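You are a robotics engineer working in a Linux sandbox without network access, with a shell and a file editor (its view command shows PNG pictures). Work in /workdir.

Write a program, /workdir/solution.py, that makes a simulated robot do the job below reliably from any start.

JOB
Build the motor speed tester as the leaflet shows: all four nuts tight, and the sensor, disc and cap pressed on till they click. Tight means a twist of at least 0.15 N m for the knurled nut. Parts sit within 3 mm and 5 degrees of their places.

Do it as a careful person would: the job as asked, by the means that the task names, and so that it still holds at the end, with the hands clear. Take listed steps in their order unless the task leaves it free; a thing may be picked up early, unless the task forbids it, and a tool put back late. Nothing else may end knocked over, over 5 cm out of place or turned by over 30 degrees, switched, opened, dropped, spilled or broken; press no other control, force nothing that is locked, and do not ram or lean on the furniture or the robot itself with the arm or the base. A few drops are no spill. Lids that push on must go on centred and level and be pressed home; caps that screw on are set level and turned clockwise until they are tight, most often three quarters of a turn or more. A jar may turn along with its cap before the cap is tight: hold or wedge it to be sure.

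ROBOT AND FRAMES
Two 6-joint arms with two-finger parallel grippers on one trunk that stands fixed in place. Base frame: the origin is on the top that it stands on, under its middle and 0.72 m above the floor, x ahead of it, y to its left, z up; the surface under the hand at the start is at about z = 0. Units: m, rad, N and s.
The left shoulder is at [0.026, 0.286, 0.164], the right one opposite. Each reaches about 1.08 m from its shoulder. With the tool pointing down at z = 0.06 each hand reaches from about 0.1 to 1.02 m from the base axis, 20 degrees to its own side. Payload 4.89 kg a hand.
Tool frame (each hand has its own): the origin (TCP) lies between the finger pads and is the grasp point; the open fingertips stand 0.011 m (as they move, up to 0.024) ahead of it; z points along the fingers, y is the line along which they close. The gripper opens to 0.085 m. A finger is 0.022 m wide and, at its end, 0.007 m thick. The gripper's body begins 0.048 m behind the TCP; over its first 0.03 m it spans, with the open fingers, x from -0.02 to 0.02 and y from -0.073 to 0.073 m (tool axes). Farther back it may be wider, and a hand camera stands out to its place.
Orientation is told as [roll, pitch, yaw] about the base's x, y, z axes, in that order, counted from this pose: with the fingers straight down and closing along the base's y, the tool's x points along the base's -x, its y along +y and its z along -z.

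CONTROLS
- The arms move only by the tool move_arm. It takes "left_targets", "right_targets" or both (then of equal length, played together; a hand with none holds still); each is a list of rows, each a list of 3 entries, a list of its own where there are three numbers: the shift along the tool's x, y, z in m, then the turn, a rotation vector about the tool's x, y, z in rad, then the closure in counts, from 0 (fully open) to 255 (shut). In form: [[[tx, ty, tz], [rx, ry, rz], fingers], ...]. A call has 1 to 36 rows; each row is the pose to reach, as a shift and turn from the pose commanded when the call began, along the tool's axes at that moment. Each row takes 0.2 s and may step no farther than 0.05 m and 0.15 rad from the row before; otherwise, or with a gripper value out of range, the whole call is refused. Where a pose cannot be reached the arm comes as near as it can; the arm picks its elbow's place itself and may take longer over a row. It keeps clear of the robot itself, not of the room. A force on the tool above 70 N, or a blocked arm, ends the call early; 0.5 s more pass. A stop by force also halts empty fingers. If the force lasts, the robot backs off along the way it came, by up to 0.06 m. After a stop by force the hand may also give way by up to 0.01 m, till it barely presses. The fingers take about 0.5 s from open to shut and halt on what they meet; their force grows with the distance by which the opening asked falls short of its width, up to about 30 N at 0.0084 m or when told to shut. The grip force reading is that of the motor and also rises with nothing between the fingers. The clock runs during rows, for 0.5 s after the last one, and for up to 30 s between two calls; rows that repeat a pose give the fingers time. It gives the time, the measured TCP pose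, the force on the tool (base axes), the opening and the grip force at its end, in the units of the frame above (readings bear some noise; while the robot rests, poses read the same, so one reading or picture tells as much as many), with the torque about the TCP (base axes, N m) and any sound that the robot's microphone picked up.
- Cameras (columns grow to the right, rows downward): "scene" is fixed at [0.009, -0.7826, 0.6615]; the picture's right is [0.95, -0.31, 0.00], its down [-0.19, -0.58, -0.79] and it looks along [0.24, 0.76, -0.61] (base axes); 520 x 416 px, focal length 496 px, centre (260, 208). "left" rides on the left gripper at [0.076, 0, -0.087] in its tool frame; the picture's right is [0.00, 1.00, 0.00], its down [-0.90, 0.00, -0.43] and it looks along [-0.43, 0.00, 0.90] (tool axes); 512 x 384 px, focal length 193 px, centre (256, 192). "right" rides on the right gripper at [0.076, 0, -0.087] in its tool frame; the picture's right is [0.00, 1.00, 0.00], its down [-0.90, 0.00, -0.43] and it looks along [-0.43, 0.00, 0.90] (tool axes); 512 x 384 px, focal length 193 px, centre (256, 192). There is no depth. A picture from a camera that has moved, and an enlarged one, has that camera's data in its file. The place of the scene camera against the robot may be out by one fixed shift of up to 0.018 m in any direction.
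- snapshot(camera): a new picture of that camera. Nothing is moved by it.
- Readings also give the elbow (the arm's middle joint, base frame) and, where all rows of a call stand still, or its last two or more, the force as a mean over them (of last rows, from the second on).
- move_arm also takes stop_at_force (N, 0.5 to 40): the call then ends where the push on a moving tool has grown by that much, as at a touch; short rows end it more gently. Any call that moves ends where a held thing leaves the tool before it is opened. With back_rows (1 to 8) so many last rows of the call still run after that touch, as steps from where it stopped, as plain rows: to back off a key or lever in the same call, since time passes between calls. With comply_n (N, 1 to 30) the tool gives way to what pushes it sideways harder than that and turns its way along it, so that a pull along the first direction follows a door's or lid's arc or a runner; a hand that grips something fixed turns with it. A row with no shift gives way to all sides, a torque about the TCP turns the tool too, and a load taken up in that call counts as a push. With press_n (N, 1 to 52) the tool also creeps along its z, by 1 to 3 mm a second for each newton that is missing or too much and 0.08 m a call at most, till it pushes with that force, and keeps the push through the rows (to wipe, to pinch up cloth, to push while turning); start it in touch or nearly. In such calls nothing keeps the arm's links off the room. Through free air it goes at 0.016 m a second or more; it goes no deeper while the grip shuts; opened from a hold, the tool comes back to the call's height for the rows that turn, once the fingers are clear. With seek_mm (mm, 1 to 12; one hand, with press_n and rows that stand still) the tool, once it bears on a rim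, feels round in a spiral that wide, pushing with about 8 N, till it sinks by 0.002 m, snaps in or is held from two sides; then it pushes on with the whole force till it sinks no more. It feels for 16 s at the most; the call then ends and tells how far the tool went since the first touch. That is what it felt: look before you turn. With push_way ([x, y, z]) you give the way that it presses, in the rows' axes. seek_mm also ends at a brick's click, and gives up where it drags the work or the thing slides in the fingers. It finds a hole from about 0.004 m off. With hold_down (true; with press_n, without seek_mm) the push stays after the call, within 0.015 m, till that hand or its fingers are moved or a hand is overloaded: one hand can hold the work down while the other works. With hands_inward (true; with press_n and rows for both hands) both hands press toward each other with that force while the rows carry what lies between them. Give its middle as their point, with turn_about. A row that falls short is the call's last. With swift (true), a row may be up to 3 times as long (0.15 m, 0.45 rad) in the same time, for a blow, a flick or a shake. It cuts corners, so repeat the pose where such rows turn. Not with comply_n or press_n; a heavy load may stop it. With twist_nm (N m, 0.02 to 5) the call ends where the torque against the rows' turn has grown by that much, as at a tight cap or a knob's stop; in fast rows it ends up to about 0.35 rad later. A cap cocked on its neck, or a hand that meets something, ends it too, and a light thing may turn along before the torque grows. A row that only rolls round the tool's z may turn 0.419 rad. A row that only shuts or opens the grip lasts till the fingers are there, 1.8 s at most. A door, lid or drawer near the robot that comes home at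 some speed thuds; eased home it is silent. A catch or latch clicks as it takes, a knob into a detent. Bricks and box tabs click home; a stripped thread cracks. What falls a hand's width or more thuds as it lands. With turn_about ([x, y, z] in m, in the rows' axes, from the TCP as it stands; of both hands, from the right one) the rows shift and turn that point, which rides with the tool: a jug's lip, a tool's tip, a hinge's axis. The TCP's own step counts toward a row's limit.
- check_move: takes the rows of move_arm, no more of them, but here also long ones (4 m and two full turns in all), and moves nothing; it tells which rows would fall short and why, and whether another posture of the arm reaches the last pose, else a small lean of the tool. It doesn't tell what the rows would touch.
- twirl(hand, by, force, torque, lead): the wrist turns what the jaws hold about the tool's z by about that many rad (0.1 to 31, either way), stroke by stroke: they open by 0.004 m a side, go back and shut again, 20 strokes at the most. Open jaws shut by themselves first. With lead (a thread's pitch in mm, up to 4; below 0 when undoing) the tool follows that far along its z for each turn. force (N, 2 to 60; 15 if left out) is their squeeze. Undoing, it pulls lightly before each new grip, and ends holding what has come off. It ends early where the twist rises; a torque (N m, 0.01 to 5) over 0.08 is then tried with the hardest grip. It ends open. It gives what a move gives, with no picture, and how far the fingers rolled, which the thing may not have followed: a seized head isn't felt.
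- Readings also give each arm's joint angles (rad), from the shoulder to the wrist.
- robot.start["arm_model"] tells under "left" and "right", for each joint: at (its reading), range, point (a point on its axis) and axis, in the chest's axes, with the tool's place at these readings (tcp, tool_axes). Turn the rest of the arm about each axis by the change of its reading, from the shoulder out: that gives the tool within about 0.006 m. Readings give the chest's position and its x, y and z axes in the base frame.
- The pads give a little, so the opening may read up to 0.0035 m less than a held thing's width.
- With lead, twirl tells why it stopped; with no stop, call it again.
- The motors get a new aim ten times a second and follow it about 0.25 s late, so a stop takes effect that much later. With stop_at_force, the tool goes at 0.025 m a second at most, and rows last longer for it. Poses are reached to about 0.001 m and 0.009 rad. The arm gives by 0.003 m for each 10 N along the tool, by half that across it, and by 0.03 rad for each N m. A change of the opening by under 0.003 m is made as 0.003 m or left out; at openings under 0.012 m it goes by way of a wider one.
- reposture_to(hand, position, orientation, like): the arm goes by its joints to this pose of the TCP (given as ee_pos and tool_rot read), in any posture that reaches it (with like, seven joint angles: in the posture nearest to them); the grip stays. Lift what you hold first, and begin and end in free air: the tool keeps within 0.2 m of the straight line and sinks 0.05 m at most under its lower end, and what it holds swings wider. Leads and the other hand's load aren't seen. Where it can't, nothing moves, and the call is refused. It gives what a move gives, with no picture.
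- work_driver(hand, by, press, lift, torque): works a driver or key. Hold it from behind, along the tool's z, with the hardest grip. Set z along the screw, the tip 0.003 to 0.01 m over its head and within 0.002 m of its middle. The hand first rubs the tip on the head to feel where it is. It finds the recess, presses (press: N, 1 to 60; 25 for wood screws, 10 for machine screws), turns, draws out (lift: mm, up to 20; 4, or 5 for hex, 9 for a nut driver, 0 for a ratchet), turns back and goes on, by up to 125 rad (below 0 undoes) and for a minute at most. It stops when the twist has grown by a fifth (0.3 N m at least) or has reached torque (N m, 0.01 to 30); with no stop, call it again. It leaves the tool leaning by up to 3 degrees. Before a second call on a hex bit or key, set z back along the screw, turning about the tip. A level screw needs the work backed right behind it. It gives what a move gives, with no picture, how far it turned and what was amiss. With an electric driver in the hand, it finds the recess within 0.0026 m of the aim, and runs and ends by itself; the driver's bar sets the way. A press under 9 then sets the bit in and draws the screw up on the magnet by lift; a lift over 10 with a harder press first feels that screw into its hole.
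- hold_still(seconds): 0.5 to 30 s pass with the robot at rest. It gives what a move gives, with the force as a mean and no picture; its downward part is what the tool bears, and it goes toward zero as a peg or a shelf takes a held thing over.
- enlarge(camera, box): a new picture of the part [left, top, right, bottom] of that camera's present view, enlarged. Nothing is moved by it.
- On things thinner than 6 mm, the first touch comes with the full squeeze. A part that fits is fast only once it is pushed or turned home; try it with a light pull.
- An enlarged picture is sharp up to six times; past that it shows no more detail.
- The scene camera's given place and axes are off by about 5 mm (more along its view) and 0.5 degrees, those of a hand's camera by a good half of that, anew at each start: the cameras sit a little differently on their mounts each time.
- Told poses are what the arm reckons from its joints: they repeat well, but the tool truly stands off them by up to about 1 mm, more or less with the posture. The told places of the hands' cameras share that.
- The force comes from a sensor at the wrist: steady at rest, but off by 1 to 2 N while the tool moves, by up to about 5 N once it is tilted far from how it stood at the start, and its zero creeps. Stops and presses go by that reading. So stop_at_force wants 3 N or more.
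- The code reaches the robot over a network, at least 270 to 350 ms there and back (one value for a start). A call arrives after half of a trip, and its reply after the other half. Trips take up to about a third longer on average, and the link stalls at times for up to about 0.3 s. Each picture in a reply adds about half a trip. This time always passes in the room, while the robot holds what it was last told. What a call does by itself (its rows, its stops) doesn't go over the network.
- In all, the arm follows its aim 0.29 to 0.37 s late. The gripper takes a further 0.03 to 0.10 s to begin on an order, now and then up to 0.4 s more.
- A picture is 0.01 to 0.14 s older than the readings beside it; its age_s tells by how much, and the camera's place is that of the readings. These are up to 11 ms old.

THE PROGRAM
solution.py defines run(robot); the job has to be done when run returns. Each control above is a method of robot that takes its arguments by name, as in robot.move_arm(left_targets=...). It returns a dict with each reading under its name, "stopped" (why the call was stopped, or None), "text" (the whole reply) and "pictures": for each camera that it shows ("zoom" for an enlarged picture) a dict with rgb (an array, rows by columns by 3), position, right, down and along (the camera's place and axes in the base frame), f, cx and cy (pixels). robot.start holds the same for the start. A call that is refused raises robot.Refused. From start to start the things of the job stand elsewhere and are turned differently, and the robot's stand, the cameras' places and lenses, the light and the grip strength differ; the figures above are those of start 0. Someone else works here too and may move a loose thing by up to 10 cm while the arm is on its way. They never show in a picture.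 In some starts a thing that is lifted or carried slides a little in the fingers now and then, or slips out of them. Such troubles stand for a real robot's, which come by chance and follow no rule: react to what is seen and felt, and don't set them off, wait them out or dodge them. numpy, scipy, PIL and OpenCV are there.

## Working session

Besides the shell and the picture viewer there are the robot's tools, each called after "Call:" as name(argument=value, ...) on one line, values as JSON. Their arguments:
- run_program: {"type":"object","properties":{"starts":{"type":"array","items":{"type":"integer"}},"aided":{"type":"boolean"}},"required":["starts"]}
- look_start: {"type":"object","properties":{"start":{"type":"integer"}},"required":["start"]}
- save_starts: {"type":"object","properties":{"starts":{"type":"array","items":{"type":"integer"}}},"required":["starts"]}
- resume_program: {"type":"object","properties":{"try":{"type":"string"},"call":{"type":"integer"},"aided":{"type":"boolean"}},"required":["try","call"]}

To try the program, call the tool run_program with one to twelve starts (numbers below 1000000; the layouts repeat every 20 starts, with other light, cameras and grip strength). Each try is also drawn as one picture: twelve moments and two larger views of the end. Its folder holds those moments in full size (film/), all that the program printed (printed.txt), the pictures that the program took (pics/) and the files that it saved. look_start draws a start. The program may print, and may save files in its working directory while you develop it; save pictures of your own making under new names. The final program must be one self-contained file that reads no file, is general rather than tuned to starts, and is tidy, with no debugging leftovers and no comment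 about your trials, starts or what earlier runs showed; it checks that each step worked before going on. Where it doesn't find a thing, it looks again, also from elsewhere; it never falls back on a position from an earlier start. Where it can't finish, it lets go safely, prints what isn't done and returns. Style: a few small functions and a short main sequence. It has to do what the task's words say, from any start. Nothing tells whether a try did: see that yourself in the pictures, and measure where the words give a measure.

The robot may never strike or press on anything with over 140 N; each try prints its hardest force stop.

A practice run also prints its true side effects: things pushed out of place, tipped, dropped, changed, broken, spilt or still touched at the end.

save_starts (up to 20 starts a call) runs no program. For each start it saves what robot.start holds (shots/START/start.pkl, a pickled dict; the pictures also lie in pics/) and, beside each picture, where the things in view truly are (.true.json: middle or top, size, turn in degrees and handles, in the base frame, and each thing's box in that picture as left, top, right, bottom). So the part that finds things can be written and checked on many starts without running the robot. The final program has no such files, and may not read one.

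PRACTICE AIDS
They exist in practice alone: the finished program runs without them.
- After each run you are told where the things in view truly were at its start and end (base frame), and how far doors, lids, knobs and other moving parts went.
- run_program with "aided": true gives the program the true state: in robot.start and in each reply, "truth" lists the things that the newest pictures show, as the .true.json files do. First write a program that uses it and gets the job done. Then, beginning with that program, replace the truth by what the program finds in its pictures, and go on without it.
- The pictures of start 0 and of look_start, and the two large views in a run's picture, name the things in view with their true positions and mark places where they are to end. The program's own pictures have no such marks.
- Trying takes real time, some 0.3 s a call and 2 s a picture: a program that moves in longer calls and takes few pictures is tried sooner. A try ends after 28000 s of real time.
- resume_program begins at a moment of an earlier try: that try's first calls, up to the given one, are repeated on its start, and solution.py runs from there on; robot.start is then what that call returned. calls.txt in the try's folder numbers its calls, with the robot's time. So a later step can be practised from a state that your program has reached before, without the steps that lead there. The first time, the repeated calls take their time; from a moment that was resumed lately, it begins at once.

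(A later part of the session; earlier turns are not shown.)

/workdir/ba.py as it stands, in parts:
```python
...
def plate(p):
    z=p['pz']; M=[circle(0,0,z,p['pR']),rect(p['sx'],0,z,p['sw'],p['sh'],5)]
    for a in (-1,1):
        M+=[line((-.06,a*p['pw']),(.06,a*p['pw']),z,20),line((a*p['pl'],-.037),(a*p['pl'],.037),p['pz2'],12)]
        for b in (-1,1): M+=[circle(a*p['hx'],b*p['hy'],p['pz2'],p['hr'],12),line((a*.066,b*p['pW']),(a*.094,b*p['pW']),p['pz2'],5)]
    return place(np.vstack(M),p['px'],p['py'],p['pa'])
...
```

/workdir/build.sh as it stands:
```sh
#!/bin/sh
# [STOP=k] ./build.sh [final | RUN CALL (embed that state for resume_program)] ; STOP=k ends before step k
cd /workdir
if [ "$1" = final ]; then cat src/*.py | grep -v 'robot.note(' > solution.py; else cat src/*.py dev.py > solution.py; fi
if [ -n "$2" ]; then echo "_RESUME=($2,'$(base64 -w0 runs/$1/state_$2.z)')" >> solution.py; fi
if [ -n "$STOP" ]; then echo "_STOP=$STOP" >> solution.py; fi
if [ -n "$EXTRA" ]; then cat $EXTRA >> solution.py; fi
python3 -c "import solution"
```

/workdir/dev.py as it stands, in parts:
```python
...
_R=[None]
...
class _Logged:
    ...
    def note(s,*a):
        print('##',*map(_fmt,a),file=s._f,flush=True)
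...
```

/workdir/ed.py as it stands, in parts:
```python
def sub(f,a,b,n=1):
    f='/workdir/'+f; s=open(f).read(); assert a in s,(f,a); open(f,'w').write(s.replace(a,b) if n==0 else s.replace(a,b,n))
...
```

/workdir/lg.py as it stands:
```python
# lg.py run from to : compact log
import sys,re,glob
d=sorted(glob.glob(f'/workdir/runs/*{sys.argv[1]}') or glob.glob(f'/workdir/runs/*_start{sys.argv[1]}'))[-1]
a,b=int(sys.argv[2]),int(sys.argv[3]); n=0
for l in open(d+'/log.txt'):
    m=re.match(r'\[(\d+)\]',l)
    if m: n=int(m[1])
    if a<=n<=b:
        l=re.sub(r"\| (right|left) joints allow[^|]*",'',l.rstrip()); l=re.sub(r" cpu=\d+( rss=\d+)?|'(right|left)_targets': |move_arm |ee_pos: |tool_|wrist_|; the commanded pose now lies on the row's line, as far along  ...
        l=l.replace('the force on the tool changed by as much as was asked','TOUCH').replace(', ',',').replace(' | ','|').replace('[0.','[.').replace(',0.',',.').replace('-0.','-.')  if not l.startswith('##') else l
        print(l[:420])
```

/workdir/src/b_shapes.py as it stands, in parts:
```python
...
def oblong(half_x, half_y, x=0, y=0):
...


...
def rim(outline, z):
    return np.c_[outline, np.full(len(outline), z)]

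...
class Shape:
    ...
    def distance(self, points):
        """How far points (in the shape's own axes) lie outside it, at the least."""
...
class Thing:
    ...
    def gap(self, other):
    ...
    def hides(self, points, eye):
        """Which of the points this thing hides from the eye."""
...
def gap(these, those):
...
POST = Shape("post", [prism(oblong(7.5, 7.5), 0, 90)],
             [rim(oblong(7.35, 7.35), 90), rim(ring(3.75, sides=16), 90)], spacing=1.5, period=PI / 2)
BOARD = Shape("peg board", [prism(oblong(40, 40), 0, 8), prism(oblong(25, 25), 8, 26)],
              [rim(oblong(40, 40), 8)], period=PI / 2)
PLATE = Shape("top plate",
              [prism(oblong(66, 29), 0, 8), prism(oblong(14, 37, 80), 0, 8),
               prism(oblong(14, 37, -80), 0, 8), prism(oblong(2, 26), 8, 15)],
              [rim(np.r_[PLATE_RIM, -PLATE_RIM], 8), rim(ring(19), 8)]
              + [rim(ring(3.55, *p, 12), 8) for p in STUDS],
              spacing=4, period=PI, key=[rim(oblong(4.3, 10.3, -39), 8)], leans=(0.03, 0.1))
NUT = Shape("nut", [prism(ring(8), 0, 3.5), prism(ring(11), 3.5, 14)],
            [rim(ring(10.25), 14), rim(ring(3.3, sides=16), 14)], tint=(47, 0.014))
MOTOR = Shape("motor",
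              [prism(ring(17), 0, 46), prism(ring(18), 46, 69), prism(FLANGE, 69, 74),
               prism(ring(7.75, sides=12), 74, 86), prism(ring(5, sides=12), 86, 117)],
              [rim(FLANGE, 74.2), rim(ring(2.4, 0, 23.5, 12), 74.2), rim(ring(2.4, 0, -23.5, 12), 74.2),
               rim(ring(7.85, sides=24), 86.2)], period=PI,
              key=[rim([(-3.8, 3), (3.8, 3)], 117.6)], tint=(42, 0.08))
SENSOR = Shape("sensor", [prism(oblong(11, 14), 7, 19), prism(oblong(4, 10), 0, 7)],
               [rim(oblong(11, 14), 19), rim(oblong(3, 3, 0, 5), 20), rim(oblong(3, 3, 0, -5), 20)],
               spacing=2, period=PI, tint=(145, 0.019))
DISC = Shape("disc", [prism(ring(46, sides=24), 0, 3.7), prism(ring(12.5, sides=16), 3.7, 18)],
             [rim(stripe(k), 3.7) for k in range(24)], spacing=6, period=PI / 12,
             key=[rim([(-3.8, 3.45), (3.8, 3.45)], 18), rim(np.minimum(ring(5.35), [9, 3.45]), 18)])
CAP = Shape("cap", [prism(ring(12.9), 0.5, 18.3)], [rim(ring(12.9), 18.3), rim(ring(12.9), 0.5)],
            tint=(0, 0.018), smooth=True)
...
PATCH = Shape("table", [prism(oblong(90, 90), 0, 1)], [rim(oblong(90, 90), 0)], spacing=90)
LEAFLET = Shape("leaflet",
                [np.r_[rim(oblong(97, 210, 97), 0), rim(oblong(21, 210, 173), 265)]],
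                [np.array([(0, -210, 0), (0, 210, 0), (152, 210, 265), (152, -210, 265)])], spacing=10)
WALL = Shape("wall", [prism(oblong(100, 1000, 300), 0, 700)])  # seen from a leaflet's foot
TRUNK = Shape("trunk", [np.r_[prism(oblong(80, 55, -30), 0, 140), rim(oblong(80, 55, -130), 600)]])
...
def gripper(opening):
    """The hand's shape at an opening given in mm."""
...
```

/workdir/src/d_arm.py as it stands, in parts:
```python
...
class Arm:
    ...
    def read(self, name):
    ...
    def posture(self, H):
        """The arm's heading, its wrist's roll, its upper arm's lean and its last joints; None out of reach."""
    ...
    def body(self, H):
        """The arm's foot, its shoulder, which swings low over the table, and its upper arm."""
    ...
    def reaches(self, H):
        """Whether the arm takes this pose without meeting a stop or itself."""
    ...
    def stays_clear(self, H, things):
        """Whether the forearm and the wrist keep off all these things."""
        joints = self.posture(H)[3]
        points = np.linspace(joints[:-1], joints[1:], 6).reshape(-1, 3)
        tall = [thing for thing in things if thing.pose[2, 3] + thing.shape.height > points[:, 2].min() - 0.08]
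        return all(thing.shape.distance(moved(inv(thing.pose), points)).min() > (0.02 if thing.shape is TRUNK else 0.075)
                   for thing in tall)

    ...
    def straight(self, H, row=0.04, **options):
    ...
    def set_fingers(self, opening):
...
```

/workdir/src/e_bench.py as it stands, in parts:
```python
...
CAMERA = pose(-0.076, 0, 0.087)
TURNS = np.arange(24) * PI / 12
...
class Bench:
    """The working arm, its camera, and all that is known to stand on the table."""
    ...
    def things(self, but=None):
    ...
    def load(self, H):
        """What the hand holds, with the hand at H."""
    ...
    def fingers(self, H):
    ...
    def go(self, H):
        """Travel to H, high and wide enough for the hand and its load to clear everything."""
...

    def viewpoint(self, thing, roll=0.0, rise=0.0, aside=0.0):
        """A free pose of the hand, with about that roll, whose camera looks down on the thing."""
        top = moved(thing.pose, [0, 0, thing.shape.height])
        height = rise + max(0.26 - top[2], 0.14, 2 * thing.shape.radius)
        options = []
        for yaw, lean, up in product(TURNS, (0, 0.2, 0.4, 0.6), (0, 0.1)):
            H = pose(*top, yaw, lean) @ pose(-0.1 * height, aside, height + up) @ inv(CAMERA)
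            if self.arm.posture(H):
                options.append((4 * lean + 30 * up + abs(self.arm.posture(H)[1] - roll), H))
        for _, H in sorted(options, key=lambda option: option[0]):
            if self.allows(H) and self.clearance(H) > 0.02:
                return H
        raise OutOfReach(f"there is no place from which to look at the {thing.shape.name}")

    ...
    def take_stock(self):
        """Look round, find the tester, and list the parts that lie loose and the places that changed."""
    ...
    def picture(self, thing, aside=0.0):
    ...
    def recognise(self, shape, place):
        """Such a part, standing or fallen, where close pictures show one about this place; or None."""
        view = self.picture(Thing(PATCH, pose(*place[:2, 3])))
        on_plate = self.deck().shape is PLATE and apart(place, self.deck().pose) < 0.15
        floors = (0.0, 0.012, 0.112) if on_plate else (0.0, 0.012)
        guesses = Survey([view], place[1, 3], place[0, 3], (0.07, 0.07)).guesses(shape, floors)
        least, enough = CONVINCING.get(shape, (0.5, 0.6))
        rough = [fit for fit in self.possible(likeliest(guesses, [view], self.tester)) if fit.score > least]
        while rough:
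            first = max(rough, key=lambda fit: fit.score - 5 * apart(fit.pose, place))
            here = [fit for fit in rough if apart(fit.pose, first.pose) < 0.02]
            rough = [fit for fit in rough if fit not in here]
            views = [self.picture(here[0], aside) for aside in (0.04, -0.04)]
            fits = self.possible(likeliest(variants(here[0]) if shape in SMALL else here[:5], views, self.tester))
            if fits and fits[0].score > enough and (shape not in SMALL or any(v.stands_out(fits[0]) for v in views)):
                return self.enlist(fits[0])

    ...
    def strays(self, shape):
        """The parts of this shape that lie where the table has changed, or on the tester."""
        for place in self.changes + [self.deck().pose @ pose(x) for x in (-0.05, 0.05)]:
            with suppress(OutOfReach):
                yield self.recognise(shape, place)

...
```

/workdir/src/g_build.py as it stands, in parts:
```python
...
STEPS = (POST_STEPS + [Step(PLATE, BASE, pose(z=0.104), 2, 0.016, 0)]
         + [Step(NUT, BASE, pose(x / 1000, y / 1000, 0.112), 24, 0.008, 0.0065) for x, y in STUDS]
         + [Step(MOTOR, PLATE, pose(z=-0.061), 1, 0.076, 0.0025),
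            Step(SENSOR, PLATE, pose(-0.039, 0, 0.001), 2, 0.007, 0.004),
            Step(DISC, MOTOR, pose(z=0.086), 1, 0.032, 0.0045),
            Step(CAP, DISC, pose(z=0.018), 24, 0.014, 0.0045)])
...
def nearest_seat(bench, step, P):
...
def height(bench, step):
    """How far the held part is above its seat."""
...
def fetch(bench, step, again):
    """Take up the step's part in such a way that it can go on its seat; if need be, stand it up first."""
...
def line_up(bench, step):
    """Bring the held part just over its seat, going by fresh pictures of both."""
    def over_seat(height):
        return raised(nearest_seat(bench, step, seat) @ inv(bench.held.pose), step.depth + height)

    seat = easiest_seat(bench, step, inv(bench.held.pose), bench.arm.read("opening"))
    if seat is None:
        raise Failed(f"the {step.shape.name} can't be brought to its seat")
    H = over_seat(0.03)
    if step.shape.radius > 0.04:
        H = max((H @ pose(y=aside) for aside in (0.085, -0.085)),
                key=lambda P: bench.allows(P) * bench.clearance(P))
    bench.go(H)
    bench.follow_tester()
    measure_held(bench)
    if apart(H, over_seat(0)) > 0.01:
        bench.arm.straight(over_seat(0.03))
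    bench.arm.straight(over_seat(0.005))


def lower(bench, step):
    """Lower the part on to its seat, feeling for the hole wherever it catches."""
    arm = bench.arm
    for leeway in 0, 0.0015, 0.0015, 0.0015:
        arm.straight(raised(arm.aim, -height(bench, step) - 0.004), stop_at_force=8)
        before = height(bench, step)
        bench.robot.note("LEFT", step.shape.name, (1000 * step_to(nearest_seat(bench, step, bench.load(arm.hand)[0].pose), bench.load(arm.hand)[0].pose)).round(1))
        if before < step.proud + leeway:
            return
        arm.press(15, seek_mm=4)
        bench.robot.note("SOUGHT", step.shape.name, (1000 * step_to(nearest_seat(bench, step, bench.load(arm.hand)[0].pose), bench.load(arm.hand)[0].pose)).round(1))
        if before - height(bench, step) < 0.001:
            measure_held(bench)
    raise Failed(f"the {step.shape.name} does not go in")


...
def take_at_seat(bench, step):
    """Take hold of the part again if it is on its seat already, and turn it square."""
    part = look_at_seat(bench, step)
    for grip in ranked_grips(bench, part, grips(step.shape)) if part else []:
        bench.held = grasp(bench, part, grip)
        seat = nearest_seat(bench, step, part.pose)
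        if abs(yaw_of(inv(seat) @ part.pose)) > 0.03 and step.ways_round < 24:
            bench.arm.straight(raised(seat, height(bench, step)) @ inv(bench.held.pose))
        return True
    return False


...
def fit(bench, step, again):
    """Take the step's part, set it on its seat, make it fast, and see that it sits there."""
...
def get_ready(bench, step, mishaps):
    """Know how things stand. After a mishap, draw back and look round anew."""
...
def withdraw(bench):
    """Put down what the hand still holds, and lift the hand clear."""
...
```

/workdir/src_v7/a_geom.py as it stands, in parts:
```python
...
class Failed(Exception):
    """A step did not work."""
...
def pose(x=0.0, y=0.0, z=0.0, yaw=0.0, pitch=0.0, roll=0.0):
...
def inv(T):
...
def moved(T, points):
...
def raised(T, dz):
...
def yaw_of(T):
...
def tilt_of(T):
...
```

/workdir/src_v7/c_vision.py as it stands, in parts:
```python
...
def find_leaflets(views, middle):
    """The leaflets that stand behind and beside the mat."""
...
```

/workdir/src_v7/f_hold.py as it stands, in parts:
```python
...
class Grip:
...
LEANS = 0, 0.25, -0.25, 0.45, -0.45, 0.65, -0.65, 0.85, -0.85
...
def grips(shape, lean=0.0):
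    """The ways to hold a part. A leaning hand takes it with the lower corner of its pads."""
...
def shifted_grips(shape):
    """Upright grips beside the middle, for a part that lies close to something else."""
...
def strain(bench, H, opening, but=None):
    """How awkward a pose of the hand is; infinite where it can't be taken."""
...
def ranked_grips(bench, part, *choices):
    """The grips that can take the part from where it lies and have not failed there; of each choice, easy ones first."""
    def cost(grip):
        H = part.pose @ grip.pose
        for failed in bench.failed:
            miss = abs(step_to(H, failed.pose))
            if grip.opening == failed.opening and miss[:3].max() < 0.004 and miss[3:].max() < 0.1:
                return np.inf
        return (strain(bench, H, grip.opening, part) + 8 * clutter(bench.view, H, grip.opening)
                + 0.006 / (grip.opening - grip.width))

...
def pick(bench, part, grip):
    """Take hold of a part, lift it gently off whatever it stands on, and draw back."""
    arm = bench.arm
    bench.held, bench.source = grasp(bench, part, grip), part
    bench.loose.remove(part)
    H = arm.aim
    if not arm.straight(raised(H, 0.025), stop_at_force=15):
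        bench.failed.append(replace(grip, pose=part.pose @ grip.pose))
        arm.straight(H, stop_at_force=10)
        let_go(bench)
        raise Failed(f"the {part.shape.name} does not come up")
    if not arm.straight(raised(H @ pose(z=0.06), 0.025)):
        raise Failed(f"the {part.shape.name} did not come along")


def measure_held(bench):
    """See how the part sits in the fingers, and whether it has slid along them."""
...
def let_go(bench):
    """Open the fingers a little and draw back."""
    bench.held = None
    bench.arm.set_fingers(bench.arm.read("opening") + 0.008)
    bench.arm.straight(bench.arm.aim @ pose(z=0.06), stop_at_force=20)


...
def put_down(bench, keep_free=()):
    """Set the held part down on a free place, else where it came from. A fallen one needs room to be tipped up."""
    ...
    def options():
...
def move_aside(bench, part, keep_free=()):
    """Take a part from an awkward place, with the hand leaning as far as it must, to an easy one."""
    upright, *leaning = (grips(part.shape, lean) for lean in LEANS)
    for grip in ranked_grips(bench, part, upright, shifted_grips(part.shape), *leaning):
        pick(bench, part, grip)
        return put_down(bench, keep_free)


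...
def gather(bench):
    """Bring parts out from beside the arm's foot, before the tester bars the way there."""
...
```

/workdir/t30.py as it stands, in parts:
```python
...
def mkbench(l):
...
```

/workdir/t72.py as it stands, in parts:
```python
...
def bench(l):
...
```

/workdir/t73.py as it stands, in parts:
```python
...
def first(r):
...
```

```bash
cd /workdir && cat > t78.py <<'EOF'
from t73 import *
b0,vs,l=first('030_start196'); lf=find_leaflets(vs,b0.middle)
b=mkbench(l)
wall=Thing(WALL,pose(np.median([x.pose[0,3] for x in lf] or [.45])))
b.scenery=[wall,Thing(TRUNK,pose())]+b.idle.body(pose(*b.idle.shoulder[:2],.35,-1.4*b.idle.sign)@pose(.485-.065*b.idle.sign))+lf
p=[t for t in b.loose if t.shape is SENSOR][0]; print(p.pose[:3,3],np.degrees(yaw_of(p.pose)))
for lean in LEANS:
    for g in list(grips(SENSOR,lean))[1::2]:
        H=p.pose@g.pose
        hands=[Thing(gripper(round(1000*g.opening)),H@pose(z=k)) for k in (0,.04,.08)]
        j=b.arm.posture(H)[3]; pts=np.linspace(j[:-1],j[1:],6).reshape(-1,3)
        print(lean,round(np.degrees(yaw_of(H))),[b.arm.reaches(H@pose(z=k)) for k in (0,.06,.12)],[b.arm.stays_clear(H@pose(z=k),b.things()) for k in (0,.06,.12)],'room',round(gap(hands,b.things(p)),3),'links',[round(t.shape.distance(moved(inv(t.pose),pts)).min(),3) for t in (wall,*lf)])
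EOF
python3 t78.py; grep -n "sensor" runs/030_start196/log.txt | head -20
```

```text
[ 0.529 -0.33   0.   ] -68.00000000000001
0 -68 [True, True, True] [False, True, True] room -0.012 links [np.float64(0.103), np.float64(0.055), np.float64(0.14), np.float64(0.732)]
0 22 [True, True, True] [False, True, True] room -0.02 links [np.float64(0.103), np.float64(0.056), np.float64(0.141), np.float64(0.732)]
0 112 [True, True, True] [False, True, True] room -0.009 links [np.float64(0.103), np.float64(0.055), np.float64(0.14), np.float64(0.732)]
0 -158 [True, True, True] [False, True, True] room -0.02 links [np.float64(0.103), np.float64(0.056), np.float64(0.141), np.float64(0.732)]
0.25 -68 [True, True, True] [True, True, False] room -0.006 links [np.float64(0.081), np.float64(0.093), np.float64(0.098), np.float64(0.775)]
0.25 22 [True, True, True] [False, False, False] room -0.029 links [np.float64(0.049), np.float64(0.026), np.float64(0.1), np.float64(0.714)]
0.25 112 [True, True, True] [False, True, True] room -0.027 links [np.float64(0.125), np.float64(0.072), np.float64(0.146), np.float64(0.686)]
0.25 -158 [True, True, True] [True, True, True] room -0.011 links [np.float64(0.158), np.float64(0.1), np.float64(0.13), np.float64(0.748)]
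-0.25 -68 [True, True, True] [False, True, True] room -0.027 links [np.float64(0.125), np.float64(0.072), np.float64(0.146), np.float64(0.686)]
-0.25 22 [True, True, True] [True, True, True] room -0.011 links [np.float64(0.158), np.float64(0.1), np.float64(0.13), np.float64(0.748)]
-0.25 112 [True, True, True] [True, True, False] room 0.01 links [np.float64(0.081), np.float64(0.093), np.float64(0.098), np.float64(0.775)]
-0.25 -158 [True, True, True] [False, False, False] room -0.036 links [np.float64(0.049), np.float64(0.026), np.float64(0.1), np.float64(0.714)]
0.45 -68 [True, True, True] [False, False, False] room -0.006 links [np.float64(0.062), np.float64(0.125), np.float64(0.051), np.float64(0.815)]
0.45 22 [True, True, True] [False, False, False] room -0.097 links [np.float64(0.002), np.float64(0.007), np.float64(0.053), np.float64(0.698)]
0.45 112 [True, True, True] [True, True, True] room -0.044 links [np.float64(0.144), np.float64(0.081), np.float64(0.135), np.float64(0.639)]
0.45 -158 [True, True, True] [True, True, True] room -0.003 links [np.float64(0.205), np.float64(0.132), np.float64(0.128), np.float64(0.761)]
-0.45 -68 [True, True, True] [True, True, True] room -0.044 links [np.float64(0.144), np.float64(0.081), np.float64(0.135), np.float64(0.639)]
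-0.45 22 [True, True, True] [True, True, True] room -0.003 links [np.float64(0.205), np.float64(0.132), np.float64(0.128), np.float64(0.761)]
-0.45 112 [True, True, True] [False, False, False] room -0.02 links [np.float64(0.062), np.float64(0.125), np.float64(0.051), np.float64(0.815)]
-0.45 -158 [True, np.False_, np.False_] [False, False, False] room -0.097 links [np.float64(0.002), np.float64(0.007), np.float64(0.053), np.float64(0.698)]
0.65 -68 [True, True, True] [False, False, False] room -0.043 links [np.float64(0.045), np.float64(0.163), np.float64(0.008), np.float64(0.853)]
0.65 22 [True, True, True] [False, False, False] room -0.1 links [np.float64(-0.041), np.float64(-0.004), np.float64(0.035), np.float64(0.68)]
0.65 112 [True, True, True] [True, True, True] room -0.052 links [np.float64(0.161), np.float64(0.084), np.float64(0.121), np.float64(0.597)]
0.65 -158 [True, True, True] [False, True, True] room 0.004 links [np.float64(0.247), np.float64(0.155), np.float64(0.152), np.float64(0.773)]
-0.65 -68 [True, True, True] [True, True, True] room -0.052 links [np.float64(0.161), np.float64(0.084), np.float64(0.121), np.float64(0.597)]
-0.65 22 [True, True, True] [False, True, True] room -0.01 links [np.float64(0.247), np.float64(0.155), np.float64(0.152), np.float64(0.773)]
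-0.65 112 [True, True, True] [False, False, False] room -0.043 links [np.float64(0.045), np.float64(0.163), np.float64(0.008), np.float64(0.853)]
-0.65 -158 [np.False_, np.False_, np.False_] [False, False, False] room -0.1 links [np.float64(-0.041), np.float64(-0.004), np.float64(0.035), np.float64(0.68)]
0.85 -68 [True, True, True] [False, False, False] room -0.053 links [np.float64(0.03), np.float64(0.199), np.float64(-0.023), np.float64(0.89)]
0.85 22 [True, True, True] [False, False, False] room -0.1 links [np.float64(-0.078), np.float64(0.011), np.float64(0.048), np.float64(0.665)]
0.85 112 [True, True, True] [False, True, True] room -0.059 links [np.float64(0.176), np.float64(0.08), np.float64(0.137), np.float64(0.56)]
693:## STEP 11 sensor after call 324 t 1326.6
697:## M inspect [326] <sensor [528.4, -330.3, 0.0] yaw111.9 tilt0.0 s0.99> d [-0.4, -0.3, 0.0] [0.0, 0.0, 1.1]
703:## M grasp [329] <sensor [528.4, -330.8, 0.0] yaw111.7 tilt0.0 s1.00> d [-0.5, 0.2, 0.0] [0.0, 0.0, -0.2]
722:## PUT <sensor [465.4, -350.2, 0.0] yaw150.0 tilt0.0 s0.00>
726:## M inspect [340] <sensor [464.8, -349.2, 0.0] yaw149.7 tilt0.0 s1.00> d [1.0, -0.6, 0.0] [0.0, 0.0, -0.3]
732:## M grasp [343] <sensor [465.0, -349.1, 0.0] yaw149.7 tilt0.0 s1.00> d [-0.1, -0.2, 0.0] [0.0, 0.0, -0.0]
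748:## M measure_held [351] <sensor [236.5, -48.7, 141.7] yaw-108.0 tilt0.1 s0.82> d [0.2, 0.9, 0.0] [0.0, 0.0, -0.1]
753:## LEFT sensor [0.0, 0.2, 1.2, 0.0, -0.0, -0.7]
756:## PRESSED sensor -0.001012132838984492 ['snap']
764:## M inspect [358] <sensor [238.0, -49.7, 104.5] yaw-108.0 tilt0.0 s1.00> d [0.2, 0.1, -0.5] [0.0, 0.0, 0.0]
767:## CONFIRM sensor [-0.2, 0.1, -0.5] 0.1Traceback (most recent call last):
  File "/workdir/t78.py", line 12, in <module>
    print(lean,round(np.degrees(yaw_of(H))),[b.arm.reaches(H@pose(z=k)) for k in (0,.06,.12)],[b.arm.stays_clear(H@pose(z=k),b.things()) for k in (0,.06,.12)],'room',round(gap(hands,b.things(p)),3),'links',[round(t.shape.distance(moved(inv(t.pose),pts)).min(),3) for t in (wall,*lf)])
                                                                                               ~~~~~~~~~~~~~~~~~^^^^^^^^^^^^^^^^^^^^^^^^
  File "/workdir/src/d_arm.py", line 65, in stays_clear
    joints = self.posture(H)[3]
             ~~~~~~~~~~~~~~~^^^
TypeError: 'NoneType' object is not subscriptable
```

```bash
cd /workdir && python3 lg.py 030_start196 325 345 | cut -c1-330
```

```text
[325] {18 rows last [.0466,-.4307,.04] [.0,.0,2.094] 208} <inspect/go/travel>
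    time: 1332.7|[.5414,-.3801,.1727]|rot: [-.004,.002,-1.309]|force: [.4,-.3,-.1]|torque: [.01,.05,.0]|opening: 0.016|grip_force: 0.1 
[326] enlarge {camera: right,box: [212,89,297,162]} <inspect/spot/look>
## M inspect [326] <sensor [528.4, -330.3, 0.0] yaw111.9 tilt0.0 s0.99> d [-0.4, -0.3, 0.0] [0.0, 0.0, 1.1]
[327] {15 rows last [.0417,-.0805,.0437] [-.471,.531,1.395] 165} <grasp/go/travel>
    time: 1338.8|[.4529,-.3605,.1301]|rot: [.0,.653,-2.761]|force: [-1.2,-.9,1.1]|torque: [.01,-.05,.06]|opening: 0.0301|grip_force: 0.0 
[328] {3 rows last [-.0003,-.0,.0753] [.001,-.0,.0] 165} <pick/grasp/straight>
    time: 1340.4|[.495,-.3439,.0687]|rot: [.0,.653,-2.761]|force: [-1.7,-1.1,.8]|torque: [.04,-.14,.06]|opening: 0.0301|grip_force: 0.1 
[329] enlarge {camera: right,box: [211,172,296,236]} <grasp/spot/look>
## M grasp [329] <sensor [528.4, -330.8, 0.0] yaw111.7 tilt0.0 s1.00> d [-0.5, 0.2, 0.0] [0.0, 0.0, -0.2]
[330] {2 rows last [-.0,.0004,.0098] [-.002,-.0,.002] 165} <pick/grasp/straight>
    time: 1342.4|[.5001,-.3414,.0614]|rot: [.0,.653,-2.76]|force: [-1.4,-1.0,1.2]|torque: [.03,-.08,.04]|opening: 0.0301|grip_force: 0.1 
[331] {2 rows last [.0,.0001,.035] [-.0,-.0,.0] 165,stop_at_force: 6} <pick/grasp/straight>
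    time: 1345.0|[.5204,-.3343,.0334]|rot: [.0,.653,-2.761]|force: [-1.7,-1.4,1.2]|torque: [.07,-.07,.09]|opening: 0.0301|grip_force: 0.1 
[332] {2 rows last [-.0,.0,-.0] [-.0,.0,.0] 255} <pick/grasp/set_fingers>
    time: 1346.6|[.5203,-.3343,.0334]|rot: [.0,.653,-2.761]|force: [-1.5,-1.4,1.0]|mean force: [-1.78,-1.31,1.13]|torque: [.06,-.07,.09]|opening: 0.0221|grip_force: 44.3 
[333] {2 rows last [.0151,.0,-.0199] [.0,.0,.0] 255,stop_at_force: 15} <move_aside/pick/straight>
    time: 1348.8|[.5203,-.3344,.0589]|rot: [.0,.653,-2.761]|force: [-1.2,-1.2,.3]|torque: [.06,-.11,.05]|opening: 0.0221|grip_force: 43.2 
[334] {3 rows last [-.0,-.0,-.0599] [.0,-.0,.0] 255} <move_aside/pick/straight>
    time: 1350.5|[.4864,-.3476,.106]|rot: [.002,.647,-2.759]|force: [-1.0,-.7,.2]|torque: [.05,-.09,.02]|opening: 0.0221|grip_force: 44.7 
[335] {13 rows last [-.039,-.0002,.0053] [.405,-.0,-.532] 255} <put_down/go/travel>
    time: 1354.4|[.4603,-.3575,.079]|rot: [.005,.647,-2.093]|force: [-2.6,-1.1,1.4]|torque: [-.04,-.2,-.12]|opening: 0.0221|grip_force: 43.8 
[336] {3 rows last [-.0303,.0,.0399] [.0,.0,.0] 255,stop_at_force: 4} <put_down/put_down/straight>
    time: 1357.5|[.4609,-.3578,.0335]|rot: [.003,.649,-2.092]|force: [-2.4,-.7,2.4]|torque: [.04,-.25,-.11]|opening: 0.0221|grip_force: 43.5|stopped in row 3: TOUCH
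[337] {2 rows last [-.0,.0,.0] [.0,-.0,.0] 165} <put_down/let_go/set_fingers>
    time: 1359.1|[.4609,-.3578,.0335]|rot: [.005,.649,-2.092]|force: [-2.4,-.8,.9]|mean force: [-2.33,-.79,1.17]|torque: [-.03,-.24,-.12]|opening: 0.0307|grip_force: 0.0 
[338] {3 rows last [-.0,.0,-.06] [.0,.0,.0] 165,stop_at_force: 20} <put_down/let_go/straight>
    time: 1362.7|[.4425,-.3887,.0812]|rot: [.005,.649,-2.092]|force: [-2.3,-.5,.5]|torque: [.0,-.23,-.16]|opening: 0.0307|grip_force: 0.0 
## PUT <sensor [465.4, -350.2, 0.0] yaw150.0 tilt0.0 s0.00>
[339] {19 rows last [.1019,.0508,-.0376] [.594,-.451,-1.759] 165} <inspect/go/travel>
    time: 1367.7|[.5158,-.3635,.1728]|rot: [-.003,.0,-.265]|force: [.2,-.6,-.2]|torque: [.04,.03,-.01]|opening: 0.0307|grip_force: 0.0 
[340] enlarge {camera: right,box: [212,87,297,163]} <inspect/spot/look>
## M inspect [340] <sensor [464.8, -349.2, 0.0] yaw149.7 tilt0.0 s1.00> d [1.0, -0.6, 0.0] [0.0, 0.0, -0.3]
[341] {5 rows last [.0528,.0007,.0204] [-.001,-.0,.267] 129} <grasp/go/travel>
    time: 1370.6|[.4648,-.349,.1526]|rot: [-.002,-.004,-.529]|force: [.8,-.4,.5]|torque: [.04,.11,.04]|opening: 0.0416|grip_force: 0.0 
[342] {3 rows last [-.0,-.0,.075] [-.0,.001,-.0] 129} <pick/grasp/straight>
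    time: 1372.3|[.4647,-.3492,.0775]|rot: [.004,.004,-.529]|force: [.3,-.6,.5]|torque: [.04,.01,.01]|opening: 0.0416|grip_force: 0.1 
[343] enlarge {camera: right,box: [211,171,296,235]} <grasp/spot/look>
## M grasp [343] <sensor [465.0, -349.1, 0.0] yaw149.7 tilt0.0 s1.00> d [-0.1, -0.2, 0.0] [0.0, 0.0, -0.0]
[344] {2 rows last [-.0001,.0002,.01] [.001,-.001,.0] 129} <pick/grasp/straight>
    time: 1374.3|[.4651,-.3491,.0677]|rot: [.004,.002,-.529]|force: [.4,-.4,.6]|torque: [.04,.05,.03]|opening: 0.0416|grip_force: 0.1 
[345] {2 rows last [.0,-.0,.035] [.001,-.0,.0] 129,stop_at_force: 6} <pick/grasp/straight>
    time: 1377.0|[.4648,-.3489,.0327]|rot: [.004,.002,-.529]|force: [.7,-.5,.1]|torque: [.03,.09,.03]|opening: 0.0416|grip_force: 0.0 
```

```bash
cd /workdir && cat see2.py lg.py; python3 see2.py 2 030_start196:326r 030_start196:329r; ls runs/030_start196 runs/030_start196/film | head -60
```

```text
# see2.py ncols run:n run:n ...
from lib import *
ims=[]; C={}
for a in sys.argv[2:]:
    r,n=a.split(':'); raw=n[-1]=='r'; n=int(n.rstrip('r'))
    if r not in C: C[r]=runpics(r),runfits(r)
    P,F=C[r]; fs=[] if raw else [f for f in F if n in f['n']]
    v=runview(P[n],fs[0]['mount'] if fs else np.zeros(6)); im=decode(P[n])['rgb'][...,::-1].copy()
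    for f in fs:
        t=Thing(SH[f['name']],f['pose']); vis=v.visible(t,[Thing(SH[o],p) for o,p in f['others'] if o in SH])
        for (x,y),s in zip(v.pixels(moved(t.pose,t.shape.edges)),vis):
            if s: cv2.circle(im,(int(x*8-4),int(y*8-4)),10,(255,0,255) if t.shape.upright is not CAP else (0,255,0),-1,cv2.LINE_AA,3)
    cv2.putText(im,a,(3,14),0,.5,(0,255,255)); ims.append(im)
tile(ims,int(sys.argv[1]))
# lg.py run from to : compact log
import sys,re,glob
d=sorted(glob.glob(f'/workdir/runs/*{sys.argv[1]}') or glob.glob(f'/workdir/runs/*_start{sys.argv[1]}'))[-1]
a,b=int(sys.argv[2]),int(sys.argv[3]); n=0
for l in open(d+'/log.txt'):
    m=re.match(r'\[(\d+)\]',l)
    if m: n=int(m[1])
    if a<=n<=b:
        l=re.sub(r"\| (right|left) joints allow[^|]*",'',l.rstrip()); l=re.sub(r" cpu=\d+( rss=\d+)?|'(right|left)_targets': |move_arm |ee_pos: |tool_|wrist_|; the commanded pose now lies on the row's line, as far along as the tool got| \((right|left) hand\)|'",'',l)
        l=l.replace('the force on the tool changed by as much as was asked','TOUCH').replace(', ',',').replace(' | ','|').replace('[0.','[.').replace(',0.',',.').replace('-0.','-.')  if not l.startswith('##') else l
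        print(l[:420])
runs/030_start196:
calls.txt
film
film.png
fits.pkl
log.txt
pics
pics.pkl
printed.txt
solution.py
state_118.z
state_138.z
state_162.z
state_209.z
state_240.z
state_26.z
state_279.z
state_304.z
state_324.z
state_359.z
state_381.z
state_48.z
state_70.z
state_92.z

runs/030_start196/film:
00_0s.png
01_51s.png
02_81s.png
03_135s.png
04_195s.png
05_257s.png
06_359s.png
07_444s.png
08_802s.png
09_1182s.png
10_1312s.png
11_1523s.png
```

```bash
cd /workdir && cat > t78.py <<'EOF'
from t72 import *
b=mkbench(16)
b.loose=[t for t in b.loose if t.shape in (BOARD,SENSOR,DISC,CAP)]
p=[t for t in b.loose if t.shape is SENSOR][0]
for dy in -.01,-.005,0,.005:
  lf=[Thing(LEAFLET,pose(.438,-.067+dy)),Thing(LEAFLET,pose(.43,-.69))]
  b.scenery=[Thing(WALL,pose(.432)),Thing(TRUNK,pose())]+lf
  out=[]
  for lean in (0,.12,-.12,.18,-.18)+LEANS[1:]:
    for g in list(grips(SENSOR,lean)):
        H=p.pose@g.pose
        s=strain(b,H,g.opening,p)
        if s<np.inf: out.append((lean,round(np.degrees(yaw_of(H))),round(g.opening*1000),round(float(s),1)))
  print(dy,out)
EOF
python3 t78.py
```

```text
-0.01 []
-0.005 [(-0.18, 112, 42, 7.3), (-0.18, 112, 36, 7.3), (0.65, -158, 30, 6.0), (-0.65, 22, 30, 5.4)]
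0 [(-0.18, 112, 42, 2.2), (-0.18, 112, 36, 2.2), (0.65, -158, 36, 2.6), (0.65, -158, 30, 2.2), (-0.65, 22, 36, 2.0), (-0.65, 22, 30, 1.5)]
0.005 [(-0.12, 112, 42, 2.7), (-0.12, 112, 36, 2.7), (-0.18, 112, 42, 1.5), (-0.18, 112, 36, 1.5), (0.45, -158, 36, 3.8), (0.45, -158, 30, 3.1), (-0.45, 22, 36, 3.2), (-0.45, 22, 30, 2.5), (0.65, -158, 36, 1.8), (0.65, -158, 30, 1.7), (-0.65, 22, 36, 1.2), (-0.65, 22, 30, 1.1)]
```

View /workdir/runs/030_start196/film/00_0s.png

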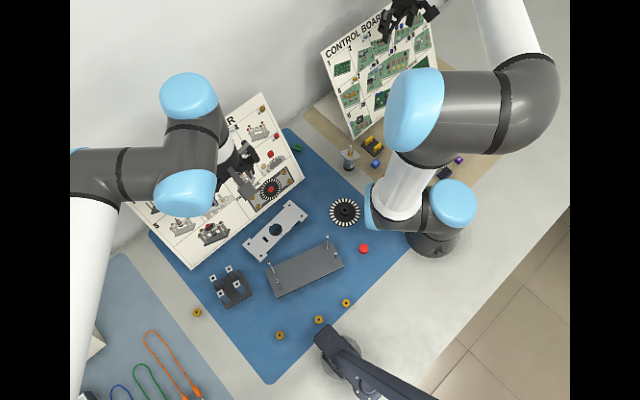

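```bash
cd /workdir && cp -r src src_v8 && cat > e2.py <<'EOF'
from ed import *
sub('src/b_shapes.py','rim(oblong(97, 210, 97), 0), rim(oblong(21, 210, 173), 265)','rim(oblong(97, 204, 97), 0), rim(oblong(21, 204, 173), 265)')
# viewpoints that see under the plate
sub('src/e_bench.py','''    def viewpoint(self, thing, roll=0.0, rise=0.0, aside=0.0):''','''    def shade(self, thing, H):
        """The share of the place round a thing that the fitted plate hides from the camera, with the hand at H."""
        points = moved(pose(*moved(thing.pose, [0, 0, thing.shape.height])), rim(oblong(0.014, 0.014), 0))
        return sum(part.hides(points, (H @ CAMERA)[:3, 3]).mean()
                   for part in self.tester if part.shape is PLATE and thing not in self.tester)

    def viewpoint(self, thing, roll=0.0, rise=0.0, aside=0.0):''')
sub('src/e_bench.py','''                options.append((4 * lean + 30 * up + abs(self.arm.posture(H)[1] - roll), H))''','''                turn = abs(self.arm.posture(H)[1] - roll)
                options.append((4 * lean + 30 * up + turn + 12 * self.shade(thing, H), H))''')
sub('src/e_bench.py','''        view = self.picture(Thing(PATCH, pose(*place[:2, 3])))''','''        view = self.picture(Thing(PATCH, pose(*place[:3, 3])))''')
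sub('src/e_bench.py','''        """The parts of this shape that lie where the table has changed, or on the tester."""
        for place in self.changes + [self.deck().pose @ pose(x) for x in (-0.05, 0.05)]:''','''        """The parts of this shape that lie where the table has changed, on the tester or under its plate."""
        deck = self.deck()
        places = [deck.pose @ pose(x, 0, 0.015) for x in (-0.05, 0.05)]
        if deck.shape is PLATE:
            places += [deck.pose @ pose(0, y, -0.085) for y in (-0.012, 0.012)]
        for place in self.changes + places:''')
sub('src/f_hold.py','''                + 0.006 / (grip.opening - grip.width))''','''                + 0.006 / (grip.opening - grip.width) + 12 * bench.shade(part, H @ pose(z=0.045)))''')
sub('src/f_hold.py','''    H = arm.aim
    if not arm.straight(raised(H, 0.025), stop_at_force=15):''','''    H, up = arm.aim, raised(arm.aim, 0.025)
    if gap([bench.fingers(up)], bench.tester) < 0.002:
        up = H @ pose(z=0.05)
    if not arm.straight(up, stop_at_force=15):''')
sub('src/f_hold.py','''    if not arm.straight(raised(H @ pose(z=0.06), 0.025)):''','''    if not arm.straight(up @ pose(z=0.06)):''')
sub('src/f_hold.py','''    bench.held = None
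    bench.arm.set_fingers(bench.arm.read("opening") + 0.008)
    bench.arm.straight(bench.arm.aim @ pose(z=0.06), stop_at_force=20)''','''    arm, bench.held = bench.arm, None
    arm.set_fingers(arm.read("opening") + 0.008)
    arm.straight(arm.aim @ pose(z=0.06 * (1 + tilt_of(arm.aim))), stop_at_force=20)''')
sub('src/f_hold.py','''    for grip in ranked_grips(bench, part, upright, shifted_grips(part.shape), *leaning):''','''    shifted = shifted_grips(part.shape)
    high = [replace(grip, pose=raised(grip.pose, 0.0065)) for grip in chain(grips(part.shape), shifted)]
    for grip in ranked_grips(bench, part, upright, shifted, *leaning, high):''')
sub('src/g_build.py','''def lower(bench, step):''','''def square_up(bench, step):
    """Turn the held part square to its seat, at the height where it is."""
    P = bench.load(bench.arm.hand)[0].pose
    seat = nearest_seat(bench, step, P)
    if abs(yaw_of(inv(seat) @ P)) > 0.025 and step.ways_round < 24:
        bench.arm.straight(raised(seat, height(bench, step)) @ inv(bench.held.pose))


def lower(bench, step):''')
sub('src/g_build.py','''            measure_held(bench)
    raise Failed(f"the {step.shape.name} does not go in")''','''            measure_held(bench)
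            square_up(bench, step)
    raise Failed(f"the {step.shape.name} does not go in")''')
sub('src/g_build.py','''        seat = nearest_seat(bench, step, part.pose)
        if abs(yaw_of(inv(seat) @ part.pose)) > 0.03 and step.ways_round < 24:
            bench.arm.straight(raised(seat, height(bench, step)) @ inv(bench.held.pose))
        return True''','''        square_up(bench, step)
        return True''')
sub('src/d_arm.py','''        tall = [thing for thing in things if thing.pose[2, 3] + thing.shape.height > points[:, 2].min() - 0.08]
        return all(thing.shape.distance(moved(inv(thing.pose), points)).min() > (0.02 if thing.shape is TRUNK else 0.075)
                   for thing in tall)''','''        margins = [(thing, 0.02 if thing.shape is TRUNK else 0.075) for thing in things
                   if thing.pose[2, 3] + thing.shape.height > points[:, 2].min() - 0.08]
        return all(thing.shape.distance(moved(inv(thing.pose), points)).min() > margin for thing, margin in margins)''')
EOF
python3 e2.py && EXTRA=x_att.py ./build.sh && grep -n "STEP\|FAILED\|left the tool" runs/030_start195/log.txt | cut -c1-200; ls runs/030_start195; grep -n "STEP\|FAILED\|left the tool" runs/030_start182/log.txt | cut -c1-200;  ls runs/030_start182
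```

```text
84:## STEP 1 post after call 43 t 118.7
127:## STEP 2 post after call 63 t 156.9
170:## STEP 3 post after call 83 t 194.6
219:## STEP 4 post after call 105 t 239.0
274:## STEP 5 top plate after call 131 t 278.6
293:    time: 298.1 | ee_pos: [0.4754, -0.1157, 0.0572] | tool_rot: [-0.005, 0.0, 1.548] | force: [-0.8, -0.4, 0.1] | wrist_torque: [0.06, -0.12, -0.02] | opening: 0.0217 | grip_force: 3.8 | right joi
294:## FAILED the part slipped out of the fingers
320:## STEP 5 top plate after call 155 t 332.7
329:## FAILED the top plate does not sit well in the fingers
369:## STEP 5 top plate after call 180 t 386.9
435:## STEP 6 nut after call 212 t 447.3
491:## STEP 7 nut after call 237 t 634.8
557:## STEP 8 nut after call 268 t 833.8
579:    time: 862.9 | ee_pos: [0.2187, -0.0343, 0.1732] | tool_rot: [-0.004, 0.0, -0.084] | force: [-0.2, -0.9, 0.1] | wrist_torque: [0.15, -0.05, -0.03] | opening: 0.0 | grip_force: 22.8 | right join
580:## FAILED the part slipped out of the fingers
608:## STEP 8 nut after call 295 t 897.8
732:## STEP 9 nut after call 358 t 1187.0
873:## FAILED no nut is to be seen within reach
901:## STEP 9 nut after call 452 t 1462.2
1064:## FAILED no nut is to be seen within reach
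1092:## STEP 9 nut after call 560 t 1716.8
1215:## FAILED no nut is to be seen within reach
1243:## STEP 9 nut after call 644 t 1929.6
1348:## FAILED no nut is to be seen within reach
calls.txt
film
film.png
fits.pkl
log.txt
pics
pics.pkl
printed.txt
solution.py
state_105.z
state_131.z
state_155.z
state_180.z
state_212.z
state_237.z
state_268.z
state_295.z
state_358.z
state_43.z
state_452.z
state_560.z
state_63.z
state_644.z
state_83.z
49:## STEP 1 post after call 26 t 61.1
92:## STEP 2 post after call 46 t 105.6
135:## STEP 3 post after call 66 t 142.8
178:## STEP 4 post after call 86 t 183.1
198:    time: 201.4 | ee_pos: [0.3915, 0.1451, 0.1812] | tool_rot: [0.002, -0.002, 0.646] | force: [0.0, 0.2, 0.2] | wrist_torque: [-0.03, -0.01, -0.02] | opening: 0.0 | grip_force: 22.7 | right joint
199:## FAILED the part slipped out of the fingers
227:## STEP 4 post after call 112 t 237.6
366:## FAILED no post is to be seen within reach
394:## STEP 4 post after call 202 t 419.6
561:## FAILED no post is to be seen within reach
589:## STEP 4 post after call 308 t 633.6
758:## FAILED no post is to be seen within reach
calls.txt
film
film.png
fits.pkl
log.txt
pics
pics.pkl
printed.txt
solution.py
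state_112.z
state_202.z
state_26.z
state_308.z
state_46.z
state_66.z
state_86.z
```

```bash
cd /workdir && cat x_fall2.py
```

```text
ATTEMPTS=3
_NM={POST:'square post',NUT:'knurled nut',SENSOR:'speed sensor',CAP:'shaft cap',MOTOR:'test motor',DISC:'striped disc',PLATE:'top plate'}
def _tr(shape): return [(t['centre'],t['tilt']) for t in _R[0].truth if t['name']==_NM[shape]]
_P0={POST:.2,PLATE:.25,NUT:.6}; _DROP=[None]; _DONE=[]; _DICE=[None]
def tighten(bench,step): bench.arm.hear(bench.robot.twirl(hand=bench.arm.side,by=3,torque=.25,lead=1.0))
def turned_posts(bench): return []
_travel=Arm.travel
def _trav(s,path):
    if _DROP[0] is None: return _travel(s,path)
    shape,_DROP[0]=_DROP[0],None
    k=int(_DICE[0].integers(1,len(path)+1)); k0=max(0,k-20); s.follow(path[:k0])
    part=(path+path[-1:]*3)[k0:k+3]; rows=s.rows(part); w=s.read('opening')+.012
    for row in rows[s.side+'_targets'][k-k0:]: row[2]=int(255*(1-min(w,.085)/.085))
    s.opening=min(w,.085); r=s.robot.move_arm(**rows); s.reply=r; s.aim=s.hand
    _R[0].note('DROPPED',shape.name,f'{k}/{len(path)}',s.hand[:3,3].round(3)); _B[0].held=None; raise Failed('let fall')
Arm.travel=_trav
_lu=line_up; _B=[None]
def line_up(bench,step):
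    if step not in _DONE:
        _DONE.append(step)
        if _DICE[0].random()<_P0.get(step.shape,.7): _DROP[0]=step.shape
    return _lu(bench,step)
def _run(robot):
    bench,todo,begun,mishaps=Bench(robot),list(STEPS),[],0; _B[0]=bench
    _DICE[0]=np.random.default_rng(int(robot.start['pictures']['scene']['rgb'].sum())%99991)
    while todo and len(begun)<50:
        try:
            get_ready(bench,todo[0],mishaps)
            if mishaps: robot.note('LANDED',todo[0].shape.name,_tr(todo[0].shape),'changes',[(P[:2,3]*1000).round().tolist() for P in bench.changes])
            if not begun and not bench.held: gather(bench)
            begun.append(todo[0]); fit(bench,todo[0],again=begun.count(todo[0])>1)
            robot.note('FITTED',todo[0].shape.name,mishaps); todo,mishaps=todo[1:],0
        except (Failed,robot.Refused) as e:
            _DROP[0]=None; robot.note('ERR',todo[0].shape.name,e); mishaps+=1
            if mishaps>ATTEMPTS:
                lost=todo.pop(0).shape; robot.note('LOST',lost.name); mishaps=1
                if lost is PLATE: break
                if lost in(MOTOR,DISC): todo=[s for s in todo if s.shape is SENSOR]
    withdraw(bench)
_confirm=confirm
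def confirm(bench,step,foot):
    if step.shape is not NUT: return _confirm(bench,step,foot)
    bench.tester.append(Thing(NUT,raised(seats(bench,step)[0],.004))); bench.arm.sounds.clear()
```

```bash
cd /workdir && cat > x_under.py <<'EOF'
ATTEMPTS=2
_NM={POST:'square post',NUT:'knurled nut',SENSOR:'speed sensor',CAP:'shaft cap',MOTOR:'test motor',DISC:'striped disc',PLATE:'top plate'}
def _tr(bench,shape):
    B=inv(bench.tester[0].pose)
    return [((moved(B,t['centre'])*1000).round().tolist(),t['tilt']) for t in _R[0].truth or [] if t['name']==_NM[shape] and np.abs(moved(B,t['centre'])).max()<.15]
def turned_posts(bench): return []
def _retry(bench,step,job):
    for mishaps in range(3):
        try:
            get_ready(bench,step,mishaps); return job(mishaps) or True
        except (Failed,_R[0].Refused) as e: _R[0].note('ERR',step.shape.name,e)
    _R[0].note('LOST',step.shape.name)
def _drop(bench,step,dice,x,y,z):
    def job(m):
        if not bench.held: fetch(bench,step,False)
        P=bench.tester[0].pose@pose(x,y,z)
        H=min((P@pose(yaw=a,pitch=.35*dice.integers(2))@inv(bench.held.pose) for a in TURNS[::3]),key=lambda H:strain(bench,H,.04)+dice.random()*.3)
        bench.go(H); let_go(bench); _R[0].note('DROPPED',step.shape.name,x,y,z)
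    _retry(bench,step,job)
def _run(robot):
    bench=Bench(robot); dice=np.random.default_rng(int(robot.start['pictures']['scene']['rgb'].sum())%99991)
    small=[STEPS[5],STEPS[10 if dice.random()<.5 else 12]]
    get_ready(bench,STEPS[0],0); gather(bench)
    _drop(bench,small[0],dice,dice.uniform(-.05,.05),dice.uniform(-.028,.028),.02+.012*dice.integers(2))
    for step in STEPS[:5]:
        if not _retry(bench,step,lambda m:fit(bench,step,m>0)): return
    for k,step in enumerate(small):
        if k: _drop(bench,step,dice,dice.uniform(-.006,.006),dice.uniform(-.004,.004),.135)
        bench.take_stock()
        def job(m):
            robot.note('LANDED',step.shape.name,_tr(bench,step.shape))
            if not bench.held: fetch(bench,step,True)
            robot.note('GOT',step.shape.name,bench.source,_tr(bench,step.shape)); put_down(bench)
        _retry(bench,step,job)
    withdraw(bench)
EOF
EXTRA=x_under.py ./build.sh
```

```text
(no output)
```

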